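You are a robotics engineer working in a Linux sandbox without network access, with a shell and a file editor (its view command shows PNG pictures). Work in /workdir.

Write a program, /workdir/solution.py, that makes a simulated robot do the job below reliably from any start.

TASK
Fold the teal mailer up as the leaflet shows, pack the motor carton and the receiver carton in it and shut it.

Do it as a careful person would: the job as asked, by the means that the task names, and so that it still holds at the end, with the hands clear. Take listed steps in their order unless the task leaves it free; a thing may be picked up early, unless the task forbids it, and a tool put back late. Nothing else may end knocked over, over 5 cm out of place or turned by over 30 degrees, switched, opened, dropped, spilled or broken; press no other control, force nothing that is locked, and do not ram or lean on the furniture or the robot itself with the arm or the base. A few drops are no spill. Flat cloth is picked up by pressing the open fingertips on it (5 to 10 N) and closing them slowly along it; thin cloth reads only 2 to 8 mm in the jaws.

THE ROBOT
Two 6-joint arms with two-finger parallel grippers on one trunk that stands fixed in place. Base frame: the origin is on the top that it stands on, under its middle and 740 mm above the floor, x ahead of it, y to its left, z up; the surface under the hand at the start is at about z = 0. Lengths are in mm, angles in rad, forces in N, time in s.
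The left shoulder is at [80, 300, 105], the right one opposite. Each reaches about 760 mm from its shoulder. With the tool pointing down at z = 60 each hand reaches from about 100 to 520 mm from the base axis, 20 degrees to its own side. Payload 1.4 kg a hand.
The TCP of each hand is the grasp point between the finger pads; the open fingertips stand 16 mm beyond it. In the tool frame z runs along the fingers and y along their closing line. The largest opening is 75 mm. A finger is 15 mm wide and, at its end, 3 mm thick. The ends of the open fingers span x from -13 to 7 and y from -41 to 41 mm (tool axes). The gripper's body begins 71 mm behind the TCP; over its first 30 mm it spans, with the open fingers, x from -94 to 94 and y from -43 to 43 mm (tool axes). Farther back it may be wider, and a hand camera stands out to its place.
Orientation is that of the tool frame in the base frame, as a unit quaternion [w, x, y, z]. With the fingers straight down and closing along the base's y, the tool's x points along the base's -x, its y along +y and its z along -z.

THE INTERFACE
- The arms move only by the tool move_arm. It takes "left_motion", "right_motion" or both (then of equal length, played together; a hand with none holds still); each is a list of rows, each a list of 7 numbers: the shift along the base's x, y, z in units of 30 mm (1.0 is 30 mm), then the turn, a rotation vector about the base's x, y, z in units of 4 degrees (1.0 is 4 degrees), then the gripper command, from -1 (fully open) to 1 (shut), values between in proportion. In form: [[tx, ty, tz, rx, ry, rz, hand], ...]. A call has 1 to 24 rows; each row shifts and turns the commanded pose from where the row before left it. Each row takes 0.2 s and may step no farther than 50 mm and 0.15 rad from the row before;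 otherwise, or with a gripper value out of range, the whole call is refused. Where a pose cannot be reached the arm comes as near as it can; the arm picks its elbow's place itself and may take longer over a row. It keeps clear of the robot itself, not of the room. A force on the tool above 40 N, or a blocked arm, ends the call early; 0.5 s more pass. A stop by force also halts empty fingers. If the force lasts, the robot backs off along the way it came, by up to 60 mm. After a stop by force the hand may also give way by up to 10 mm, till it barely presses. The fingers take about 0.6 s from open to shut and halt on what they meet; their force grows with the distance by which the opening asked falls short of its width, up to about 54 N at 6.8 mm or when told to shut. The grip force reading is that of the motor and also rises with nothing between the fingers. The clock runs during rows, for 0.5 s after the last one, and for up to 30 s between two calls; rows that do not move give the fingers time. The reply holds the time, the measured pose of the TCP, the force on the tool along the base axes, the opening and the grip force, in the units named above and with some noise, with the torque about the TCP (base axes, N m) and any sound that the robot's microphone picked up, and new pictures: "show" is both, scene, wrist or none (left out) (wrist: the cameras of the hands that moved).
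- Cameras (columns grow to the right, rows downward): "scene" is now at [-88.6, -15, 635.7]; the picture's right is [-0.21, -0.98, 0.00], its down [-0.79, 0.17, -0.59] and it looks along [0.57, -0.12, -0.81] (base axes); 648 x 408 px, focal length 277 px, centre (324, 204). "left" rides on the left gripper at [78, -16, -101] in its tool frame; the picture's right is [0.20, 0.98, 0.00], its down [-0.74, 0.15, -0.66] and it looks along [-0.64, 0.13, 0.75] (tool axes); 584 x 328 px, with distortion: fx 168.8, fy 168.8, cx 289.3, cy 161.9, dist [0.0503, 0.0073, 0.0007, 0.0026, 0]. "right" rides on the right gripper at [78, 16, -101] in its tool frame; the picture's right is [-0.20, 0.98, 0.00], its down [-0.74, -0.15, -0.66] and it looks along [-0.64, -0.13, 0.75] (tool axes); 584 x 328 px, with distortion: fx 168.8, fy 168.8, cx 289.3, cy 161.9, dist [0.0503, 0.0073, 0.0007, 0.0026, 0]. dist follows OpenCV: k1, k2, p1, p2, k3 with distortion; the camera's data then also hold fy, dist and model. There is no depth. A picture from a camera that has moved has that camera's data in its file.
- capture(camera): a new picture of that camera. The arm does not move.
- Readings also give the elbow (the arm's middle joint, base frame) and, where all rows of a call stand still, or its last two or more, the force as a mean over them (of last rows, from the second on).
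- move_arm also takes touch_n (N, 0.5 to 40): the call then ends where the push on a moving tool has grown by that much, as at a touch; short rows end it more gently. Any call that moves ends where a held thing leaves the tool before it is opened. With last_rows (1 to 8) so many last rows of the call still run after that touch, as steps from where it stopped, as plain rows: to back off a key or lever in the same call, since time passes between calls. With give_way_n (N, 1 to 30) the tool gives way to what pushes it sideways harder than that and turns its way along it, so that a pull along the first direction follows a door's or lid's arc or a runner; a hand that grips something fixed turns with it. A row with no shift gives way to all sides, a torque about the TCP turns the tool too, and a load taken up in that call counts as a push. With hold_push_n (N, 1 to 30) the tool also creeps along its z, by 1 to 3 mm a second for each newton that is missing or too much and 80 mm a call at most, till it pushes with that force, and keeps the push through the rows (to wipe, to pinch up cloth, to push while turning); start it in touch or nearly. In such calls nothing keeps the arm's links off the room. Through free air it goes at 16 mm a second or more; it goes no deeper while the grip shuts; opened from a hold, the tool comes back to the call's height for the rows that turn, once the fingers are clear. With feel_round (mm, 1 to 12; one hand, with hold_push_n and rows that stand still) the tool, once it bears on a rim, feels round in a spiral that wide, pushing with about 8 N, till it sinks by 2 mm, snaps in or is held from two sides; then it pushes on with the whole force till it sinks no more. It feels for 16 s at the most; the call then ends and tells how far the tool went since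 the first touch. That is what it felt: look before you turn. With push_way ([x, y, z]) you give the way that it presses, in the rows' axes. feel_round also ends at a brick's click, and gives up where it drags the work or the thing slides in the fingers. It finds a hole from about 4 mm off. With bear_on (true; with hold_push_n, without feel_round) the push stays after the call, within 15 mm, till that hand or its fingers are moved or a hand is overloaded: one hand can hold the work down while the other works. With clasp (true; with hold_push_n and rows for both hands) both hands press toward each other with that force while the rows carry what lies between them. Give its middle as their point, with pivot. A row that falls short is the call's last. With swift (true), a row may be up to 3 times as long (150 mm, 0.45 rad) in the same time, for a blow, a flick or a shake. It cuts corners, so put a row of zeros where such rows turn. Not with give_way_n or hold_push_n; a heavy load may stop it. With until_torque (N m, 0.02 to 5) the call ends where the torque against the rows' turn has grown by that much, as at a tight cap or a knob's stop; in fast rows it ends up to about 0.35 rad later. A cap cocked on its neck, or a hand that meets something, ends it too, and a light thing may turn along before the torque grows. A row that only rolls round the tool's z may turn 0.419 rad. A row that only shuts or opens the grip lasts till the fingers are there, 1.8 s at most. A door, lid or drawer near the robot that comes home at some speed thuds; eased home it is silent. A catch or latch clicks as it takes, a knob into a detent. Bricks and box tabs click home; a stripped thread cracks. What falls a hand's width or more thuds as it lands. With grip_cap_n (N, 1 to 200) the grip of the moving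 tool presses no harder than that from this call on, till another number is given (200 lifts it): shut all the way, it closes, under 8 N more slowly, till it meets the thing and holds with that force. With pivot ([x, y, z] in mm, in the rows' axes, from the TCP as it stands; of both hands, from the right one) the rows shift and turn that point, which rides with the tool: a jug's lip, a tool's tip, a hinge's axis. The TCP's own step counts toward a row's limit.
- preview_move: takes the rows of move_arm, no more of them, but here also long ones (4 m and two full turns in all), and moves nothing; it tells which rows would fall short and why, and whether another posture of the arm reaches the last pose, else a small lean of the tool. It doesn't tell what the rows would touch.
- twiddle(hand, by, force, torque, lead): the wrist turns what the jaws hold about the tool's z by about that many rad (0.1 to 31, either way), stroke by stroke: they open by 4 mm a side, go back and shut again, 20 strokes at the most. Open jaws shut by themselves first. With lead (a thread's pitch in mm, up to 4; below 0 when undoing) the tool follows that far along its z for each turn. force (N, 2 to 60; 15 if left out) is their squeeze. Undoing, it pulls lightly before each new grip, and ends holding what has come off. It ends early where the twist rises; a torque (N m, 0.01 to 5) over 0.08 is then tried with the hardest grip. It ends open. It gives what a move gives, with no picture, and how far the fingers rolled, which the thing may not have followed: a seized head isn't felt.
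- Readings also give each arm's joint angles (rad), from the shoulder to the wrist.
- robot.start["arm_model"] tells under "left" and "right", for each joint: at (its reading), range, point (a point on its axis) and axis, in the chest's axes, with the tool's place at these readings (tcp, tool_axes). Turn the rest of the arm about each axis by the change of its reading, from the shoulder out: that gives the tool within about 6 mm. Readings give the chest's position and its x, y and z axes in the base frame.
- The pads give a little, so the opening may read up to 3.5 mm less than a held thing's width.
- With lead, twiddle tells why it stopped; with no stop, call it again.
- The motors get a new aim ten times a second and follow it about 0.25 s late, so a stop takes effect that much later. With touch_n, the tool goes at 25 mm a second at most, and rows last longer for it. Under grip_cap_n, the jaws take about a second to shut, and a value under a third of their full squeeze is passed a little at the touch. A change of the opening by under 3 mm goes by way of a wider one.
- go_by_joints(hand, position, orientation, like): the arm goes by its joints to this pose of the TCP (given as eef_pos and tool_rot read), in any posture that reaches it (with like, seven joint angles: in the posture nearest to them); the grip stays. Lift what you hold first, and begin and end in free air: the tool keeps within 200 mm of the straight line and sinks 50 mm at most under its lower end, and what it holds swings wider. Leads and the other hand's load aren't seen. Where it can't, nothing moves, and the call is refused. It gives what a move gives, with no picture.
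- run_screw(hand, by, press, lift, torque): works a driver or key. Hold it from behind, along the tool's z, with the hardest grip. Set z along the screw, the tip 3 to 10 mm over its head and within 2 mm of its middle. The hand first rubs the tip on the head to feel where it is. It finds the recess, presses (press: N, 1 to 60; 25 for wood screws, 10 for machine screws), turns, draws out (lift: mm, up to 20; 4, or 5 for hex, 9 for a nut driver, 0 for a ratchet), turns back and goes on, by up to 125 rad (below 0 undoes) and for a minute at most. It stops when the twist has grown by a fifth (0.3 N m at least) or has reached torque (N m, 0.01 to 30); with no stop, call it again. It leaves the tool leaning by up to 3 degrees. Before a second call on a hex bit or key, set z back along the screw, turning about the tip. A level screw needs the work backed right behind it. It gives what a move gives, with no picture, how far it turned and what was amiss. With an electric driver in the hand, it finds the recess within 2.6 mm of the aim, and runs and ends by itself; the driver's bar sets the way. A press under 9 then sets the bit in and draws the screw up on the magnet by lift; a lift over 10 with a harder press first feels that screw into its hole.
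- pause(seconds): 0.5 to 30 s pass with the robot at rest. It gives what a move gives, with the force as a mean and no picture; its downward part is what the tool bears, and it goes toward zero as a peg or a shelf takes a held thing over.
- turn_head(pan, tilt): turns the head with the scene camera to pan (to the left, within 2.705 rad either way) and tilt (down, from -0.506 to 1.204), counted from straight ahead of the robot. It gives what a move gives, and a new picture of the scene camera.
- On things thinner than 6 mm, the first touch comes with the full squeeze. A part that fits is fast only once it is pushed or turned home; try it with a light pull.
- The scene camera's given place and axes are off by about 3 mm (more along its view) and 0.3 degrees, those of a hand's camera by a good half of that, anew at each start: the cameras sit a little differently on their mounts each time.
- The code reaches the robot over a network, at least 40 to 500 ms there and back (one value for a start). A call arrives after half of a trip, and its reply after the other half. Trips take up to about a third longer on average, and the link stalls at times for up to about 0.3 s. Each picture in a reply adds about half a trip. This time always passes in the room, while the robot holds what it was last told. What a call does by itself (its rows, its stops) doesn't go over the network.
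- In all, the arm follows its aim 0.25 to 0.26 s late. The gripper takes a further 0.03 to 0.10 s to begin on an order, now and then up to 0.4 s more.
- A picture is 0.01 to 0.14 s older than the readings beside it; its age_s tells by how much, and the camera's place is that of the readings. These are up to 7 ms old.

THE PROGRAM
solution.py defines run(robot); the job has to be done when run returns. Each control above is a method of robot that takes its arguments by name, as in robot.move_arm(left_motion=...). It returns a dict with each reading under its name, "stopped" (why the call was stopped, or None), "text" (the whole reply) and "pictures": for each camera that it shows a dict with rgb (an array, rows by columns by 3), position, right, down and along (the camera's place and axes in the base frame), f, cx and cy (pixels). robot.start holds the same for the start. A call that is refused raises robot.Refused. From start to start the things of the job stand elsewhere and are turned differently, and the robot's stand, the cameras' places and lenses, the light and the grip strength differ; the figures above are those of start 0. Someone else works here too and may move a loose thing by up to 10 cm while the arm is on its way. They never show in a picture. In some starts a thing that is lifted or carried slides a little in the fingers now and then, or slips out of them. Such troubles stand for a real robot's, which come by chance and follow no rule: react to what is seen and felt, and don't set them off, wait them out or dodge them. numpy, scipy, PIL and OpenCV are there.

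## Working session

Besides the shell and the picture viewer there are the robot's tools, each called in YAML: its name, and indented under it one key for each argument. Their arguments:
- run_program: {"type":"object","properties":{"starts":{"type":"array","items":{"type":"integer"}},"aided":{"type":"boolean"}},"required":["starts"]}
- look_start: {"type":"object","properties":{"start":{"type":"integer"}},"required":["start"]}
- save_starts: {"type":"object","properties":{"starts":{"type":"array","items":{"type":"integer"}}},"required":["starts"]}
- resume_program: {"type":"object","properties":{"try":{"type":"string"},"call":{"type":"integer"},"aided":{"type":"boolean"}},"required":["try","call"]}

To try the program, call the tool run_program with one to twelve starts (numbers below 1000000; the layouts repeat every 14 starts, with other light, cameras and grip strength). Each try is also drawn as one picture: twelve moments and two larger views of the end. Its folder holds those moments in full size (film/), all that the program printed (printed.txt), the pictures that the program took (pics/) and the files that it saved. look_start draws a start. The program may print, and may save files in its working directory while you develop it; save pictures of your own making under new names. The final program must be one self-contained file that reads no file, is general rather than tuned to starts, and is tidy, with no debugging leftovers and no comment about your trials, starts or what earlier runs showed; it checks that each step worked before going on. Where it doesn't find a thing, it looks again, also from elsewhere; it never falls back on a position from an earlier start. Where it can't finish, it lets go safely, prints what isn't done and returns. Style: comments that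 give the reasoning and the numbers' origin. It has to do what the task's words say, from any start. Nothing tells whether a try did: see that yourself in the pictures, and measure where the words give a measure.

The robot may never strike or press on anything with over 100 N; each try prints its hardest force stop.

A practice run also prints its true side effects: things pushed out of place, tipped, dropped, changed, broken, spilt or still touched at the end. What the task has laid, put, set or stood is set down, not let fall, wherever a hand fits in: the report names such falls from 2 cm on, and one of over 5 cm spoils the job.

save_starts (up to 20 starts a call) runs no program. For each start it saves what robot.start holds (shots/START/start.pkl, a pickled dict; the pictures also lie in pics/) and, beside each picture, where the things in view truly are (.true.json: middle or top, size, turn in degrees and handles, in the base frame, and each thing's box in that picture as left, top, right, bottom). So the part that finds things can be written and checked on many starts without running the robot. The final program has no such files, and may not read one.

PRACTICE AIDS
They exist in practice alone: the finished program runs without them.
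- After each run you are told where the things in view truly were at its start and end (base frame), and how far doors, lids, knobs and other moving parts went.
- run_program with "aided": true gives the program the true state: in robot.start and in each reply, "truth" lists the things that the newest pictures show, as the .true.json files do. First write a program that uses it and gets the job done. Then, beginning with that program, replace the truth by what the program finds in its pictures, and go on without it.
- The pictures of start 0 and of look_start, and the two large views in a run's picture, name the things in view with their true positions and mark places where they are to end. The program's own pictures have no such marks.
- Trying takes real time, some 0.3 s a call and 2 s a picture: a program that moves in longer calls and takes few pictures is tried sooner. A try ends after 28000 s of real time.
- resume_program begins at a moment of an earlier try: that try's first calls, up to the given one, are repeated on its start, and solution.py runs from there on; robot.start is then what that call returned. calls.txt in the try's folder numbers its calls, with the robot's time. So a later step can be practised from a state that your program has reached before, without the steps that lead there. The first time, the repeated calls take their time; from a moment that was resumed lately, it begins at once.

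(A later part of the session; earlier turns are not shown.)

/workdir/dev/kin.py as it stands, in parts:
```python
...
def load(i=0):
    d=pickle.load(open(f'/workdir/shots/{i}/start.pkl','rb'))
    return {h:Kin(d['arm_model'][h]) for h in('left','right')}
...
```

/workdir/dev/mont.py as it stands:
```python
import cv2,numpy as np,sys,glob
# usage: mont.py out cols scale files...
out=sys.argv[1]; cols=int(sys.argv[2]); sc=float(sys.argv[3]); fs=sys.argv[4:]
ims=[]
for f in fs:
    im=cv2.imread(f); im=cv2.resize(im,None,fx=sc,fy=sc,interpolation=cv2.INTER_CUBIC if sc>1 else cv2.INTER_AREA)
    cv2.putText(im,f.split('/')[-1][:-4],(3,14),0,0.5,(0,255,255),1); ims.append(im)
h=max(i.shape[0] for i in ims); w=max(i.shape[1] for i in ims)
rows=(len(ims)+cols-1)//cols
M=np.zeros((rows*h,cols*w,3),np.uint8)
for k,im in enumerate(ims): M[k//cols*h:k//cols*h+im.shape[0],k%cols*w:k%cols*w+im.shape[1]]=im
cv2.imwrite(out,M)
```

```bash
cd /workdir; ls; ls dev runs; cat dev/kin.py dev/base.py; cat dev/mk.sh dev/l.sh
```

```text
__pycache__
dev
pics
runs
shots
solution.py
start0
tmp
dev:
base.py
c1.py
c2.py
c3.py
e1.py
e2.py
e3.py
flat.py
j1.py
kin.py
l.sh
mk.sh
mont.py
rect.py

runs:
002_start1
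003_start4
004_start4
005_start4
006_start6
007_start6
008_start6
009_start6
010_start6
011_start6
012_start6
013_start6
014_start6
015_start6
016_start6
import numpy as np, pickle
from scipy.spatial.transform import Rotation as Rot
from scipy.optimize import least_squares
def quat2R(q): return Rot.from_quat([q[1],q[2],q[3],q[0]]).as_matrix()
def R2quat(R):
    q=Rot.from_matrix(R).as_quat(); return [q[3],q[0],q[1],q[2]]
def rv(v): return Rot.from_rotvec(v).as_matrix()
IDX=[0,1,3,4,5,6]
class Kin:
    def __init__(s,m,chest=(0,0,105.)):
        s.at=np.array(m['at'])[IDX]; s.rng=np.array(m['range'])[IDX]
        s.pt=np.array(m['point'])[IDX]+chest; s.ax=np.array(m['axis'])[IDX]
        s.ax/=np.linalg.norm(s.ax,axis=1)[:,None]
        s.tcp=np.array(m['tcp'])+chest
        U,_,V=np.linalg.svd(np.array(m['tool_axes']).T); s.R=U@V
    def fk(s,q,full=False):
        R=np.eye(3); t=np.zeros(3); P=[];A=[]
        for i in range(6):
            P.append(R@s.pt[i]+t); A.append(R@s.ax[i])
            Ri=rv(s.ax[i]*(q[i]-s.at[i]))
            t=t+R@(s.pt[i]-Ri@s.pt[i]); R=R@Ri
        if full: return R@s.tcp+t,R@s.R,np.array(P),np.array(A)
        return R@s.tcp+t,R@s.R
    def ik(s,p,R,q0=None,lim=True):
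        q=np.array(s.at if q0 is None else q0,float)
        for it in range(60):
            pp,RR,P,A=s.fk(q,True)
            e=np.r_[p-pp,150*Rot.from_matrix(R@RR.T).as_rotvec()]
            if np.abs(e).max()<0.02: break
            J=np.vstack([np.cross(A,pp-P).T,150*A.T])
            dq=np.linalg.solve(J.T@J+25*np.eye(6),J.T@e)
            dq*=min(1,0.4/np.abs(dq).max())
            q=q+dq
            if lim: q=np.clip(q,s.rng[:,0],s.rng[:,1])
        return q,np.linalg.norm(e)
def load(i=0):
    d=pickle.load(open(f'/workdir/shots/{i}/start.pkl','rb'))
    return {h:Kin(d['arm_model'][h]) for h in('left','right')}
def tool(z,y):
    z=np.array(z,float); z/=np.linalg.norm(z); y=np.array(y,float); y=y-z*(y@z); y/=np.linalg.norm(y)
    return np.column_stack([np.cross(y,z),y,z])
import os, json, time
np.set_printoptions(precision=1,suppress=True,linewidth=200)
H=('left','right')
_log=open('log.txt','w')
def log(*a):
    print(*a,file=_log,flush=True)
def extra(r):
    return [l for l in r['text'].split('\n') if l and l.split(':')[0] not in r and 'allow a turn' not in l and not l.startswith('pictures')]
STD=None
KP=np.array([80,80,80,10,10,10.])
FRIC=np.radians([0.25,0.6,0.65,0.65,0.5,0.3])
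class Bot:
    def __init__(s,robot,dq=None,resume=None):
        global STD
        s.robot=robot; s.r=robot.start; s.n=0; s.hist=[]; s.truth={}
        if resume:
            run,n=resume
            am,hist=pickle.load(open(f'/workdir/runs/{run}/hist.pkl','rb'))
            s.am=am; s.hist=[e for e in hist if e['n']<=n]; e=s.hist[-1]; s.n=n
            s.cmd=dict(e['cmd']); s.grip=dict(e['grip']); s.goal=dict(e['goal']); s.truth=dict(e['truth'])
        else:
            s.am=robot.start['arm_model']
            s.cmd={h:s.read(h) for h in H}; s.grip={h:-1. for h in H}
        s.sg=dict(e.get('sg',{h:np.zeros(6) for h in H})) if resume else {h:np.zeros(6) for h in H}
        s.K={h:Kin(s.am[h]) for h in H}
        s.dq={h:np.radians(dq[h]) if dq else np.zeros(6) for h in H}
        if not resume: s.goal={h:s.pose(h) for h in H}
        STD=set(s.r)|{'right joints allow a turn about the tool\'s z of'}
        s.see()
    def see(s):
        for t in s.r.get('truth',[]): s.truth[t['name']]=dict(t,n=s.n)
    def box(s):
        m=s.truth['teal mailer']; return np.array([*m['centre'][:2],0.]),rv([0,0,np.radians(m['yaw']-90)])
    def q(s,h): return np.array(s.r[h+'_joint angles'])[IDX]
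    def read(s,h): return np.array(s.r[h+'_eef_pos']),quat2R(s.r[h+'_tool_rot'])
    def pose(s,h):
        p,R=s.read(h); q=s.q(h); a,A=s.K[h].fk(q); b,B=s.K[h].fk(q+s.dq[h])
        return p+b-a,B@A.T@R
    def tip(s,h):
        p,R=s.pose(h); return p+16*R[:,2]
    def rows(s,h,way,step):
        p,R=s.goal[h]; g=s.grip[h]; out=[]; q,_=s.K[h].ik(p,R,s.q(h))
        for w in way:
            # way points give the fingertip's place
            t0=p+16*R[:,2]; t1=t0 if w[0] is None else np.array(w[0],float); R1=R if w[1] is None else w[1]
            g=g if len(w)<3 or w[2] is None else w[2]
            r=Rot.from_matrix(R1@R.T).as_rotvec()
            k=max(1,int(np.ceil(max(np.linalg.norm(t1-t0)/step,np.linalg.norm(r)/min(0.13,step*0.012)))))
            for i in range(1,k+1):
                Ri=rv(r*i/k)@R; pi=t0+(t1-t0)*i/k-16*Ri[:,2]
                q0=q; q,e=s.K[h].ik(pi,Ri,q)
                s.sg[h]=np.clip(s.sg[h]+(q-q0)/np.radians(0.05),-1,1)
                if e>1: log('  UNREACH',h,pi,e,np.round(q,2).tolist())
                out.append((s.K[h].fk(q-s.dq[h]+s.sg[h]*FRIC),g,(pi,Ri)))
            p,R=pi,Ri
        return out
    def go(s,left=None,right=None,step=30,hold=0,show=None,**kw):
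        m={}
        for h,w in (('left',left),('right',right)):
            if w is None: continue
            if isinstance(w,tuple): w=[w]
            m[h]=s.rows(h,w,step)
        N=max(len(v) for v in m.values())+hold
        for h in m: m[h]+= [m[h][-1]]*(N-len(m[h]))
        for i in range(0,N,24):
            a={}
            for h in m:
                p,R=s.cmd[h]; rows=[]
                for (p1,R1),g,goal in m[h][i:i+24]:
                    rows.append([float(x) for x in (*((p1-p)/30),*(np.degrees(Rot.from_matrix(R1@R.T).as_rotvec())/4),g)]); p,R=p1,R1
                a[h+'_motion']=rows; s.cmd[h]=(p,R); s.grip[h]=g; s.goal[h]=goal
            if show and i+24>=N: a['show']=show
            s.done(s.robot.move_arm(**a,**kw),a)
            if s.r['stopped']:
                log('  STOP',s.r['stopped'])
                for h in m: s.cmd[h]=s.read(h); s.goal[h]=s.pose(h)
                break
        for h in m: s.rep(h)
        if show: s.ang()
        return s.r
    def done(s,r,a=None):
        s.r=r; s.n+=1; s.see()
        ex=extra(r)+[(k,r[k]) for k in r if k not in STD and k not in('truth','pictures') and 'allow' not in k and 'mean force' not in k and k!='taken']
        if ex: log('  TEXT',ex)
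        s.hist.append(dict(n=s.n,a=a,sg=dict(s.sg),cmd=dict(s.cmd),grip=dict(s.grip),goal=dict(s.goal),truth=dict(s.truth),r={k:v for k,v in r.items() if k!='pictures'}))
        pickle.dump((s.am,s.hist),open('hist.pkl','wb'))
    def force(s,h):
        q=s.q(h); qm,_=s.K[h].ik(*s.read(h),q,False); qc,_=s.K[h].ik(*s.cmd[h],q,False)
        p,R,P,A=s.K[h].fk(q,True); J=np.cross(A,p+14*R[:,2]-P)/1000
        tau=-KP*(qc-qm-s.sg[h]*FRIC); W=1/np.array([.3,.6,.6,.09,.07,.05])
        return np.linalg.lstsq(J*W[:,None],tau*W,rcond=None)[0]
    def rep(s,h):
        p,R=s.pose(h); c,Rc=s.goal[h]; o,B=s.box(); t=p+16*R[:,2]
        log(f'#{s.n}',h[0],'tip',B.T@(t-o),'err',B.T@(t-c-16*Rc[:,2]),'F',B.T@s.force(h),'w',s.r[h+'_width'])
    def ang(s):
        m=s.truth['teal mailer']
        log('    ',m['centre'],m['yaw'],m['tilt'],' '.join(f"{short(n)}={t['now']:.0f}" for n,t in sorted(s.truth.items()) if 'now' in t and t['n']==s.n and abs(t['now'])>0.5))
    def cap(s,c):
        s.done(s.robot.capture(camera=c)); s.ang(); return s.r
    def head(s,pan,tilt):
        s.done(s.robot.turn_head(pan=pan,tilt=tilt)); return s.r
def short(n):
    n=n[12:]
    for a,b in(('left ','R'),('right ','L'),('inner wall','in'),('outer wall','out'),('wall top','top'),('front ear','fe'),('back ear','be'),('lid wing','wing'),(' wall',''),(' ','')): n=n.replace(a,b)
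    return n
DQ6={'left':[0.9,-0.3,0.6,-1.9,1.2,4.2],'right':[0.1,-0.1,0.1,0,0.1,-0.55]}
def side(z,yv,yend,P,T,tilt):
    pass
#!/bin/bash
cd /workdir/dev; cat "$@" > /workdir/solution.py; python3 -m py_compile /workdir/solution.py
#!/bin/bash
# latest run: log and montage.  l.sh [pattern] [cols] [scale] [tail]
R=$(ls -d /workdir/runs/* | tail -1); echo $R; cat $R/log.txt
if [ -n "$1" ]; then python3 /workdir/dev/mont.py /workdir/tmp/m.png ${2:-3} ${3:-0.8} $(ls $R/pics/*.png | grep -E "$1" | tail -${4:-9}); fi
```

View /workdir/start0/pics/000_scene.png

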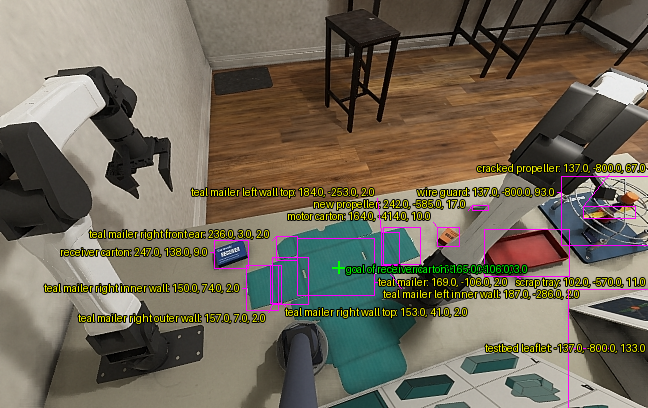

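```bash
cd /workdir; ls tmp pics runs/016_start6 runs/016_start6/pics runs/016_start6/film; cat dev/e3.py; cat dev/flat.py; cat runs/016_start6/log.txt | tail -40
```

```text
pics:

runs/016_start6:
calls.txt
film
film.png
hist.pkl
log.txt
pics
printed.txt
solution.py

runs/016_start6/film:
00_43s.png
01_50s.png
02_56s.png
03_63s.png
04_69s.png
05_75s.png
06_89s.png
07_97s.png
08_106s.png
09_117s.png
10_118s.png
11_120s.png

runs/016_start6/pics:
047_right.json
047_right.png
048_right.json
048_right.png
054_right.json
054_right.png
055_right.json
055_right.png
057_right.json
057_right.png
058_right.json
058_right.png
060_right.json
060_right.png
061_right.json
061_right.png
063_right.json
063_right.png
064_right.json
064_right.png
068_right.json
068_right.png
069_scene.json
069_scene.png
070_left.json
070_left.png

tmp:
m.png
m0.png
m1.png
m2.png
med.npy
def run(robot):
    b=Bot(robot,DQ6)
    out=[]
    def snap(n):
        r=b.cap('left'); c=r['pictures']['left']
        p,R=b.read('left'); p2,R2=b.pose('left'); dR=R2@R.T
        c=dict(c,position=p2+dR@(c['position']-p),right=dR@c['right'],down=dR@c['down'],along=dR@c['along'])
        out.append((n,c,b.pose('right'),r['right_width'])); pickle.dump(out,open('grip.pkl','wb'))
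    Z=np.array([0.35,1,-0.25]); Z/=np.linalg.norm(Z)
    b.go(left=([400,90,190],tool([0.75,-0.45,-0.55],[0.5,0.85,0])),right=([330,-120,90],tool(Z,[0,0,1]),-1))
    b.go(left=([385,-20,170],tool([0.75,-0.45,-0.45],[0.5,0.85,0])),right=([290,60,60],tool(Z,[0,0,1]),-1))
    for g in (-1,1):
        for roll in (0,45,90):
            b.go(right=([290,60,60],rv(Z*np.radians(roll))@tool(Z,[0,0,1]),g),hold=3); snap((g,roll))
import numpy as np,cv2
from scipy.ndimage import map_coordinates
from scipy.optimize import least_squares
from scipy.spatial.transform import Rotation as Rot
def rv(v): return Rot.from_rotvec(v).as_matrix()
HALF=[(99,0),(100.4,5.2),(104.3,9.1),(109.5,10.5),(109.5,80),(107.3,80),(106,99),(91.5,124.3),(57,124.3),(52.5,120),(52,80),(49.8,83),(49.8,144.3),(45.8,144.3),(42.8,209.8),(0,209.8),
(-42.8,209.8),(-45.8,144.3),(-49.8,144.3),(-49.8,83),(-52,80),(-52.5,120),(-57,124.3),(-91.5,124.3),(-106,99),(-107.3,80),(-110,80),(-110,72),(-113,71.5),(-115,80.8),(-118.6,90.5),(-125.3,100.5),(-132.6,108.5),(-146.6,119.8),(-154.3,124),(-179,124),(-197.5,72.5),(-204,72.5),(-204,67.3),(-238,67),(-247,64),(-253.5,58.5),(-257.5,51),(-259,42),(-259,0)]
SKIP={9,10,11,18,19,20,26,27,4,12,17,36,37}
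def samples(step=6):
    P=[];N=[];I=[]
    for s in(1,-1):
        for i in range(len(HALF)-1):
            if i in SKIP and i not in (9,11,18,20): continue
            a=np.array(HALF[i])*[1,s]; b=np.array(HALF[i+1])*[1,s]
            if i in(9,20): continue
            if i==11: a=np.array([49.8,127*s])
            if i==18: b=np.array([-49.8,127*s])
            if i==14: b=np.array([12,209.8*s])
            if i==15: a=np.array([-12,209.8*s])
            L=np.linalg.norm(b-a); t=(b-a)/L; n=max(1,int(L/step))
            for k in range(n): P.append([*(a+(b-a)*(k+.5)/n),3]); N.append([t[1]*s,-t[0]*s,0]); I.append(i)
    return np.array(P),np.array(N),np.array(I)
def proj(c,Rc,pc,P):
    d=(P-pc)@Rc; z=np.maximum(d[:,2],1e-3); x=d[:,0]/z; y=d[:,1]/z
    if 'dist' in c:
        k1,k2,p1,p2,k3=c['dist']; r2=x*x+y*y; g=1+k1*r2+k2*r2*r2
        x,y=x*g+2*p1*x*y+p2*(r2+2*x*x),y*g+p1*(r2+2*y*y)+2*p2*x*y
    return np.stack([c['cx']+c['f']*x,c['cy']+c['f']*y],-1)+OFF
OFF=-0.5
def camR(c):
    R=np.column_stack([c['right'],c['down'],c['along']]); U,_,V=np.linalg.svd(R); return U@V
def maps(rgb):
    f=cv2.GaussianBlur(rgb.astype(np.float32),(0,0),0.6)
    return f[...,1]-f[...,0],f[...,1]
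def find(c,M,Rc,pc,P,N,rad):
    C,G=M
    a=proj(c,Rc,pc,P); n0=proj(c,Rc,pc,P+N*0.5)-a; t=proj(c,Rc,pc,P+np.cross([0,0,1],N)*0.5)-a
    t/=np.linalg.norm(t,axis=1)[:,None]+1e-9; n=np.c_[t[:,1],-t[:,0]]; n*=np.sign((n*n0).sum(1))[:,None]
    s=np.arange(-rad-3,rad+3.01,0.5)
    X=a[:,None]+n[:,None]*s[None,:,None]
    h,w=C.shape
    ins=(X[...,0]>1)&(X[...,0]<w-2)&(X[...,1]>1)&(X[...,1]<h-2)
    cc=map_coordinates(C,[X[...,1],X[...,0]],order=1,mode='nearest'); gg=map_coordinates(G,[X[...,1],X[...,0]],order=1,mode='nearest')
    te=cc/(2*gg-cc+8)
    k=np.arange(6,len(s)-6)
    g=cc[:,k-2]-cc[:,k+2]
    ok=(te[:,k-5]>0.16)&(te[:,k+6]<0.08)&(gg[:,k+6]>0.75*gg[:,k-5])&ins[:,k-6]&ins[:,k+6]
    sc=np.where(ok,g/(gg[:,k-5]+5)*np.exp(-0.5*(s[k]/rad)**2),-1)
    j=sc.argmax(1); i=np.arange(len(P)); good=sc[i,j]>0.08
    kk=k[j]; gm=lambda o:cc[i,kk+o-2]-cc[i,kk+o+2]
    den=gm(-1)-2*gm(0)+gm(1); off=np.clip(np.where(den<-1e-6,0.5*(gm(-1)-gm(1))/np.minimum(den,-1e-6),0),-1,1)
    q=a+n*(s[kk]+0.5*off)[:,None]
    good&=((P-pc)@Rc[:,2]>30)&(np.linalg.norm(n0,axis=1)>0.1)
    return good,q,n
def fitcam(c,P,N,rads=(25,18,12,7,4,3,3)):
    M=maps(c['rgb']); R0=camR(c); p0=np.array(c['position']); x=np.zeros(6)
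    for rad in rads:
        g,q,n=find(c,M,rv(x[3:]/200)@R0,p0+x[:3],P,N,rad)
        f=lambda x:np.r_[((proj(c,rv(x[3:]/200)@R0,p0+x[:3],P[g])-q[g])*n[g]).sum(1),x*(0.3 if rad>10 else 0.02)]
        r=least_squares(f,x,loss='soft_l1' if rad>5 else 'cauchy',f_scale=max(0.5,rad/6)); x=r.x
    e=r.fun[:-6]
    return rv(x[3:]/200)@R0,p0+x[:3],x,e,g,q,n
#32 r tip [  89.2 -140.7    5.3] err [-0.8 -0.7  0.3] F [-0.  -0.4  0.2] w 0.0
     [317.0, -88.0, 2.0] 100.0 0 front=1 Rfe=25 Lbe=1 Lfe=1 Lwing=1 Lout=1
#33 l tip [26.2 40.8 25.6] err [-2.8  0.6  0.6] F [-0.3 -0.1  0.1] w 0.0
#34 l tip [36.  -8.5 23.7] err [-2.   1.5 -1.3] F [-0.2  0.  -0.2] w 0.0
#35 l tip [ 39.5 -17.4   6.2] err [ 4.2 -4.6 18.2] F [-0.1  2.4  4.4] w 0.0
#36 r tip [ 83.4 -88.3  12. ] err [ -0.1  -6.3 -10. ] F [ 0.9 -2.  -0.2] w 0.0
     [322.0, -94.0, 2.0] 99.0 0 front=2 Rfe=50 Lbe=1 Lfe=1
#37 r tip [  84.5 -127.2    8.7] err [ 0.1 -0.2  0.7] F [ 0.1 -0.1  0. ] w 0.0
     [322.0, -94.0, 2.0] 99.0 0 front=1 Rfe=26 Lbe=1 Lfe=1
#38 r tip [ 85.2 -73.2  13.7] err [  2.9 -10.8 -12.3] F [ 0.8 -3.2 -0.5] w 0.0
     [322.0, -95.0, 2.0] 100.0 0 front=3 Rfe=115 Lbe=1 Lfe=1
#39 r tip [  82.4 -128.6    8.3] err [ 0.1 -1.2  0.3] F [-0.2 -0.6  0.4] w 0.0
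     [322.0, -95.0, 2.0] 100.0 0 front=1 Rfe=60 Lbe=1 Lfe=1
#40 r tip [ 83.6 -52.6  19.6] err [ 3.1 -4.  -6.4] F [ 1.  -0.7 -0.5] w 0.0
     [323.0, -95.0, 2.0] 101.0 0 Rfe=150 Lbe=1 Lfe=1
#41 r tip [  80.5 -127.3   10.1] err [1.5 1.3 2.1] F [0.3 0.4 0.3] w 0.0
     [323.0, -95.0, 2.0] 101.0 0 Rfe=80 Lbe=1 Lfe=1
#42 r tip [ 79.7 -37.9  15. ] err [ 0.2 -1.4 -5. ] F [ 0.1 -0.2 -0.3] w 0.0
     [323.0, -95.0, 2.0] 103.0 0 Rfe=167 Lbe=1 Lfe=1
#43 r tip [  78.1 -132.2   10. ] err [ 3.6 -0.9  2. ] F [ 0.2 -0.3  0.7] w 0.0
     [323.0, -95.0, 2.0] 103.0 0 Rfe=92 Lbe=1 Lfe=1
     [323.0, -95.0, 2.0] 103.0 0 Rfe=92 Lbe=1 Lfe=1
     [323.0, -95.0, 2.0] 103.0 0 Rfe=92 Lbe=1 Lfe=1
     [323.0, -95.0, 2.0] 103.0 0 Rfe=92 Lbe=1 Lfe=1
```

```bash
cd /workdir; cat shots/6/pics/*scene*.true.json | python3 -c "
import json,sys
d=json.load(sys.stdin)
print(json.dumps(d)[:6000])"; python3 -c "
import pickle
d=pickle.load(open('shots/6/start.pkl','rb'))
print(d.keys()); print(d['arm_model']); print(d['text'])"
```

```text
{"time_s": 0.0, "things": [{"name": "teal mailer", "centre": [261.0, -83.0, 2.0], "size": [166.0, 98.0, 3.0], "yaw": 99.0, "tilt": 0, "foot_top_z": [0.0, 3.0], "box": [265, 161, 335, 214]}, {"name": "motor carton", "centre": [277.0, -357.0, 10.0], "size": [62.0, 44.0, 20.0], "yaw": -53.0, "tilt": 0, "foot_top_z": [0.0, 20.0], "box": [375, 140, 399, 164]}, {"name": "teal mailer inside", "top": [257.0, -84.0, 3.0], "size": [122.0, 71.0], "yaw": 99.0}, {"name": "receiver carton", "centre": [250.0, 218.0, 9.0], "size": [70.0, 46.0, 17.0], "yaw": -4.0, "tilt": 0, "foot_top_z": [0.0, 17.0], "box": [176, 209, 199, 240]}, {"name": "teal mailer left inner wall", "centre": [288.0, -262.0, 2.0], "handles": [[292.0, -284.0, 2.0]], "moves": "turns", "axis": [-0.99, -0.15, 0.0], "pivot":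 [284.0, -232.0, 2.0], "now": -0.0, "shut_open": [90.0, 0.0], "box": [339, 145, 372, 176]}, {"name": "teal mailer left front ear", "centre": [353.0, -171.0, 2.0], "handles": [[352.0, -187.0, 2.0]], "moves": "turns", "axis": [-0.99, -0.15, 0.0], "pivot": [352.0, -150.0, 2.0], "now": -0.0, "shut_open": [90.0, 0.0], "box": [308, 145, 329, 161]}, {"name": "teal mailer left wall top", "centre": [283.0, -229.0, 2.0], "moves": "turns", "axis": [-0.99, -0.15, 0.0], "pivot": [283.0, -226.0, 2.0], "now": -0.0, "shut_open": [90.0, 0.0], "box": [337, 152, 355, 177]}, {"name": "teal mailer left outer wall", "centre": [278.0, -196.0, 2.0], "moves": "turns", "axis": [-0.99, -0.15, 0.0], "pivot": [273.0, -165.0, 2.0], "now": -0.0, "shut_open": [90.0, 0.0], "box": [318, 152, 354, 187]}, {"name": "teal mailer left back ear", "centre": [199.0, -195.0, 2.0], "handles": [[205.0, -210.0, 2.0]], "moves": "turns", "axis": [-0.99, -0.15, 0.0], "pivot": [194.0, -174.0, 2.0], "now": 0.0, "shut_open": [90.0, 0.0], "box": [335, 182, 356, 204]}, {"name": "teal mailer front wall", "centre": [339.0, -71.0, 2.0], "moves": "turns", "axis": [0.15, -0.99, 0.0], "pivot": [309.0, -76.0, 2.0], "now": 0.0, "shut_open": [90.0, 0.0], "box": [257, 147, 317, 185]}, {"name": "teal mailer right inner wall", "centre": [233.0, 96.0, 2.0], "handles": [[229.0, 118.0, 2.0]], "moves": "turns", "axis": [0.99, 0.15, 0.0], "pivot": [237.0, 66.0, 2.0], "now": -0.0, "shut_open": [90.0, 0.0], "box": [221, 197, 255, 234]}, {"name": "teal mailer right front ear", "centre": [322.0, 29.0, 2.0], "handles": [[316.0, 44.0, 2.0]], "moves": "turns", "axis": [0.99, 0.15, 0.0], "pivot": [328.0, 8.0, 2.0], "now": -0.0, "shut_open": [90.0, 0.0], "box": [245, 169, 265, 191]}, {"name": "teal mailer right wall top", "centre": [238.0, 63.0, 2.0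], "moves": "turns", "axis": [0.99, 0.15, 0.0], "pivot": [238.0, 60.0, 2.0], "now": -0.0, "shut_open": [90.0, 0.0], "box": [242, 196, 257, 225]}, {"name": "teal mailer left lid wing", "centre": [120.0, -200.0, 2.0], "handles": [[114.0, -223.0, 2.0]], "moves": "turns", "axis": [-0.99, -0.15, 0.0], "pivot": [118.0, -178.0, 2.0], "now": 0.0, "shut_open": [90.0, 0.0], "box": [344, 205, 374, 233]}, {"name": "teal mailer back wall", "centre": [182.0, -95.0, 2.0], "moves": "turns", "axis": [-0.15, 0.99, 0.0], "pivot": [212.0, -91.0, 2.0], "now": -0.0, "shut_open": [90.0, 0.0], "box": [281, 187, 346, 233]}, {"name": "teal mailer right outer wall", "centre": [243.0, 30.0, 2.0], "moves": "turns", "axis": [0.99, 0.15, 0.0], "pivot": [248.0, -1.0, 2.0], "now": -0.0, "shut_open": [90.0, 0.0], "box": [243, 185, 280, 225]}]}
dict_keys(['stopped', 'text', 't', 'left_eef_pos', 'left_tool_rot', 'left_contact_force', 'left_moment', 'left_width', 'left_grip_force', 'left_joint angles', 'left_elbow', 'right_eef_pos', 'right_tool_rot', 'right_contact_force', 'right_moment', 'right_width', 'right_grip_force', 'right_joint angles', 'right_elbow', 'chest position', 'chest axes', 'head pan, tilt', 'pictures', 'arm_model'])
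{'left': {'at': [0.00977, 0.43965, 0.0, 1.32645, 1.39155, 1.55788, 0.01152], 'range': [[-2.58309, 3.01942], [-1.53589, 2.05949], [0.0, 0.0], [0.03491, 3.05433], [-1.53589, 1.53589], [0.03491, 3.10669], [-2.05949, 2.05949]], 'point': [[60.0, 300.0, -40.9], [80.0, 299.8, 0.0], [80.0, 299.8, 0.0], [192.3, 298.7, 238.9], [444.3, 296.2, 250.3], [482.6, 295.8, 175.6], [442.6, 295.8, 141.0]], 'axis': [[0.0, 0.0, -1.0], [0.0098, 1.0, 0.0], [0.0, 0.0, 0.0], [0.0098, 1.0, 0.0], [0.0098, 1.0, 0.0], [0.9998, -0.0098, -0.0161], [0.0162, 0.0128, 0.9998]], 'slides': [False, False, False, False, False, False, False], 'tcp': [396.4, 294.0, 10.7], 'tool_axes': [[-0.9999, -0.0017, 0.0162], [-0.0019, 0.9999, -0.0127], [-0.0162, -0.0128, -0.9998]]}, 'right': {'at': [0.00803, 0.45344, 0.0, 1.28613, 1.42419, 1.5591, 0.01204], 'range': [[-2.58309, 3.01942], [-1.53589, 2.05949], [0.0, 0.0], [0.03491, 3.05433], [-1.53589, 1.53589], [0.03491, 3.10669], [-2.05949, 2.05949]], 'point': [[60.0, -300.0, -40.9], [80.0, -299.8, 0.0], [80.0, -299.8, 0.0], [195.6, -298.9, 237.4], [447.2, -296.9, 255.4], [485.1, -296.6, 180.5], [444.8, -296.5, 146.1]], 'axis': [[0.0, 0.0, 1.0], [-0.008, 1.0, 0.0], [0.0, 0.0, 0.0], [-0.008, 1.0, 0.0], [-0.008, 1.0, 0.0], [-0.9997, -0.008, 0.0223], [-0.0224, 0.0116, -0.9997]], 'slides': [False, False, False, False, False, False, False], 'tcp': [397.9, -294.8, 16.1], 'tool_axes': [[-0.9997, 0.004, 0.0224], [0.0042, 0.9999, 0.0115], [-0.0224, 0.0116, -0.9997]]}}
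t: 0.0
left_eef_pos: [396.3, 294.2, 115.6]
left_tool_rot: [-0.008, -0.001, 1.0, -0.006]
left_contact_force: [-0.3, 0.3, -0.4]
left_moment: [-0.01, -0.02, -0.03]
left_width: 75.1
left_grip_force: 0.0
left_joint angles: [0.01, 0.44, 0.0, 1.326, 1.391, 1.559, 0.012]
left_elbow: [191.9, 299.0, 343.9]
right_eef_pos: [397.9, -294.8, 121.1]
right_tool_rot: [-0.012, 0.002, 1.0, 0.006]
right_contact_force: [-0.2, -0.4, -0.7]
right_moment: [-0.01, -0.01, -0.03]
right_width: 75.1
right_grip_force: 0.1
right_joint angles: [0.009, 0.454, 0.0, 1.286, 1.424, 1.559, 0.012]
right_elbow: [195.9, -298.9, 341.9]
chest position: [-0.1, 0.1, 104.8]
chest axes: [[1.0, 0.0, 0.0], [0.0, 1.0, 0.0], [0.0, 0.0, 1.0]]
head pan, tilt: [-0.358, 1.108]
```

View /workdir/runs/016_start6/film.png

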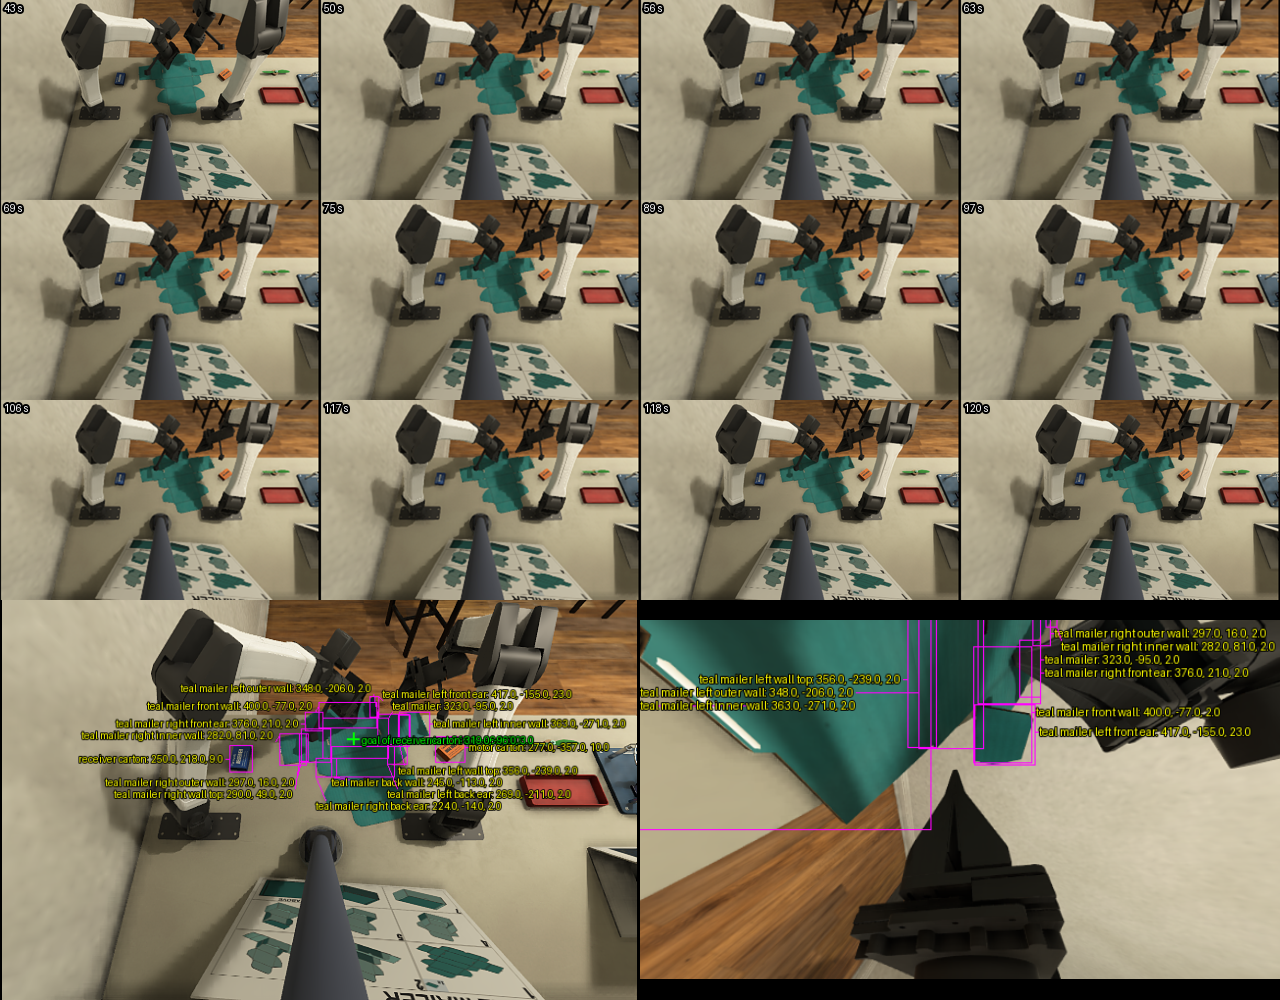

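```bash
cd /workdir; cat dev/e2.py; ls runs/003_start4/pics runs/002_start1/pics; ls shots/1/pics; cat runs/016_start6/printed.txt | tail; head -c 1500 runs/016_start6/calls.txt
```

```text
def run(robot):
    b=Bot(robot)
    D=tool([0,0,-1],[0,1,0])
    b.head(0,1.2)
    b.go(left=([300,200,130],D),right=([300,-250,130],D))
    rng=np.random.default_rng(1)
    K={h:Kin(robot.start['arm_model'][h]) for h in H}
    log=[]
    for h,s in (('right',-1),('left',1)):
        n=0
        while n<22:
            p=np.array([rng.uniform(200,380),rng.uniform(-60,180)*s-40,rng.uniform(60,130)])
            yaw=rng.uniform(-0.3,1.6)*-s
            R=rv([rng.uniform(-0.3,0.7)*-s,rng.uniform(-0.6,0.3),0])@rv([0,0,yaw])@D
            q,e=K[h].ik(p,R)
            if e>0.5 or (np.minimum(q-K[h].rng[:,0],K[h].rng[:,1]-q)<0.12).any(): continue
            cam=p+R@[78,0,-101]; al=R@[-0.64,0,0.75]
            if al[2]>-0.55: continue
            hit=cam-al*cam[2]/al[2]
            if np.hypot(hit[0]-260,hit[1]+60)>170: continue
            b.go(**{h:(p,R)},hold=2,show='wrist'); n+=1
            log.append({k:v for k,v in b.r.items() if k!='text'}); log[-1]['hand']=h
        b.go(**{h:([300,250*s,130],D)})
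    pickle.dump((robot.start,log),open('calib.pkl','wb'))
runs/002_start1/pics:
000_left.json
000_left.png
000_right.json
000_right.png
000_scene.json
000_scene.png

runs/003_start4/pics:
000_left.json
000_left.png
000_right.json
000_right.png
000_scene.json
000_scene.png
001_scene.json
001_scene.png
002_scene.json
002_scene.png
003_scene.json
003_scene.png
004_scene.json
004_scene.png
005_scene.json
005_scene.png
006_scene.json
006_scene.png
007_scene.json
007_scene.png
008_scene.json
008_scene.png
000_left.json
000_left.png
000_left.true.json
000_right.json
000_right.png
000_right.true.json
000_scene.json
000_scene.png
000_scene.true.json
1 1.5 s turn_head
2 5.6 s move_arm
3 7.3 s move_arm
4 8.9 s move_arm
5 10.5 s move_arm
6 12.1 s move_arm
7 13.6 s move_arm
8 15.3 s move_arm
9 16.8 s move_arm
10 18.4 s move_arm
11 20.3 s move_arm
12 22.5 s move_arm
13 24.7 s move_arm
14 27.9 s move_arm
15 30.2 s move_arm
16 32.0 s move_arm
17 33.5 s move_arm
18 36.1 s move_arm
19 38.6 s move_arm
20 40.5 s move_arm
21 42.5 s move_arm
22 44.7 s move_arm
23 47.5 s move_arm
24 49.7 s move_arm
25 51.5 s move_arm
26 53.9 s move_arm
27 56.0 s move_arm
28 58.5 s move_arm
29 60.7 s move_arm
30 62.9 s move_arm
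31 65.8 s move_arm
32 69.0 s move_arm
33 71.2 s move_arm
34 73.4 s move_arm
35 75.2 s move_arm
36 78.6 s move_arm
37 81.4 s move_arm
38 85.7 s move_arm
39 88.9 s move_arm
40 93.5 s move_arm
41 97.2 s move_arm
42 102.2 s move_arm
43 106.1 s move_arm
44 117.2 s pause
45 117.7 s capture
46 118.4 s capture
47 119.1 s capture
```

```bash
cd /workdir; python3 dev/mont.py tmp/m.png 3 0.8 runs/003_start4/pics/00[1-8]_scene.png; cat dev/mont.py
```

```text
import cv2,numpy as np,sys,glob
# usage: mont.py out cols scale files...
out=sys.argv[1]; cols=int(sys.argv[2]); sc=float(sys.argv[3]); fs=sys.argv[4:]
ims=[]
for f in fs:
    im=cv2.imread(f); im=cv2.resize(im,None,fx=sc,fy=sc,interpolation=cv2.INTER_CUBIC if sc>1 else cv2.INTER_AREA)
    cv2.putText(im,f.split('/')[-1][:-4],(3,14),0,0.5,(0,255,255),1); ims.append(im)
h=max(i.shape[0] for i in ims); w=max(i.shape[1] for i in ims)
rows=(len(ims)+cols-1)//cols
M=np.zeros((rows*h,cols*w,3),np.uint8)
for k,im in enumerate(ims): M[k//cols*h:k//cols*h+im.shape[0],k%cols*w:k%cols*w+im.shape[1]]=im
cv2.imwrite(out,M)
```

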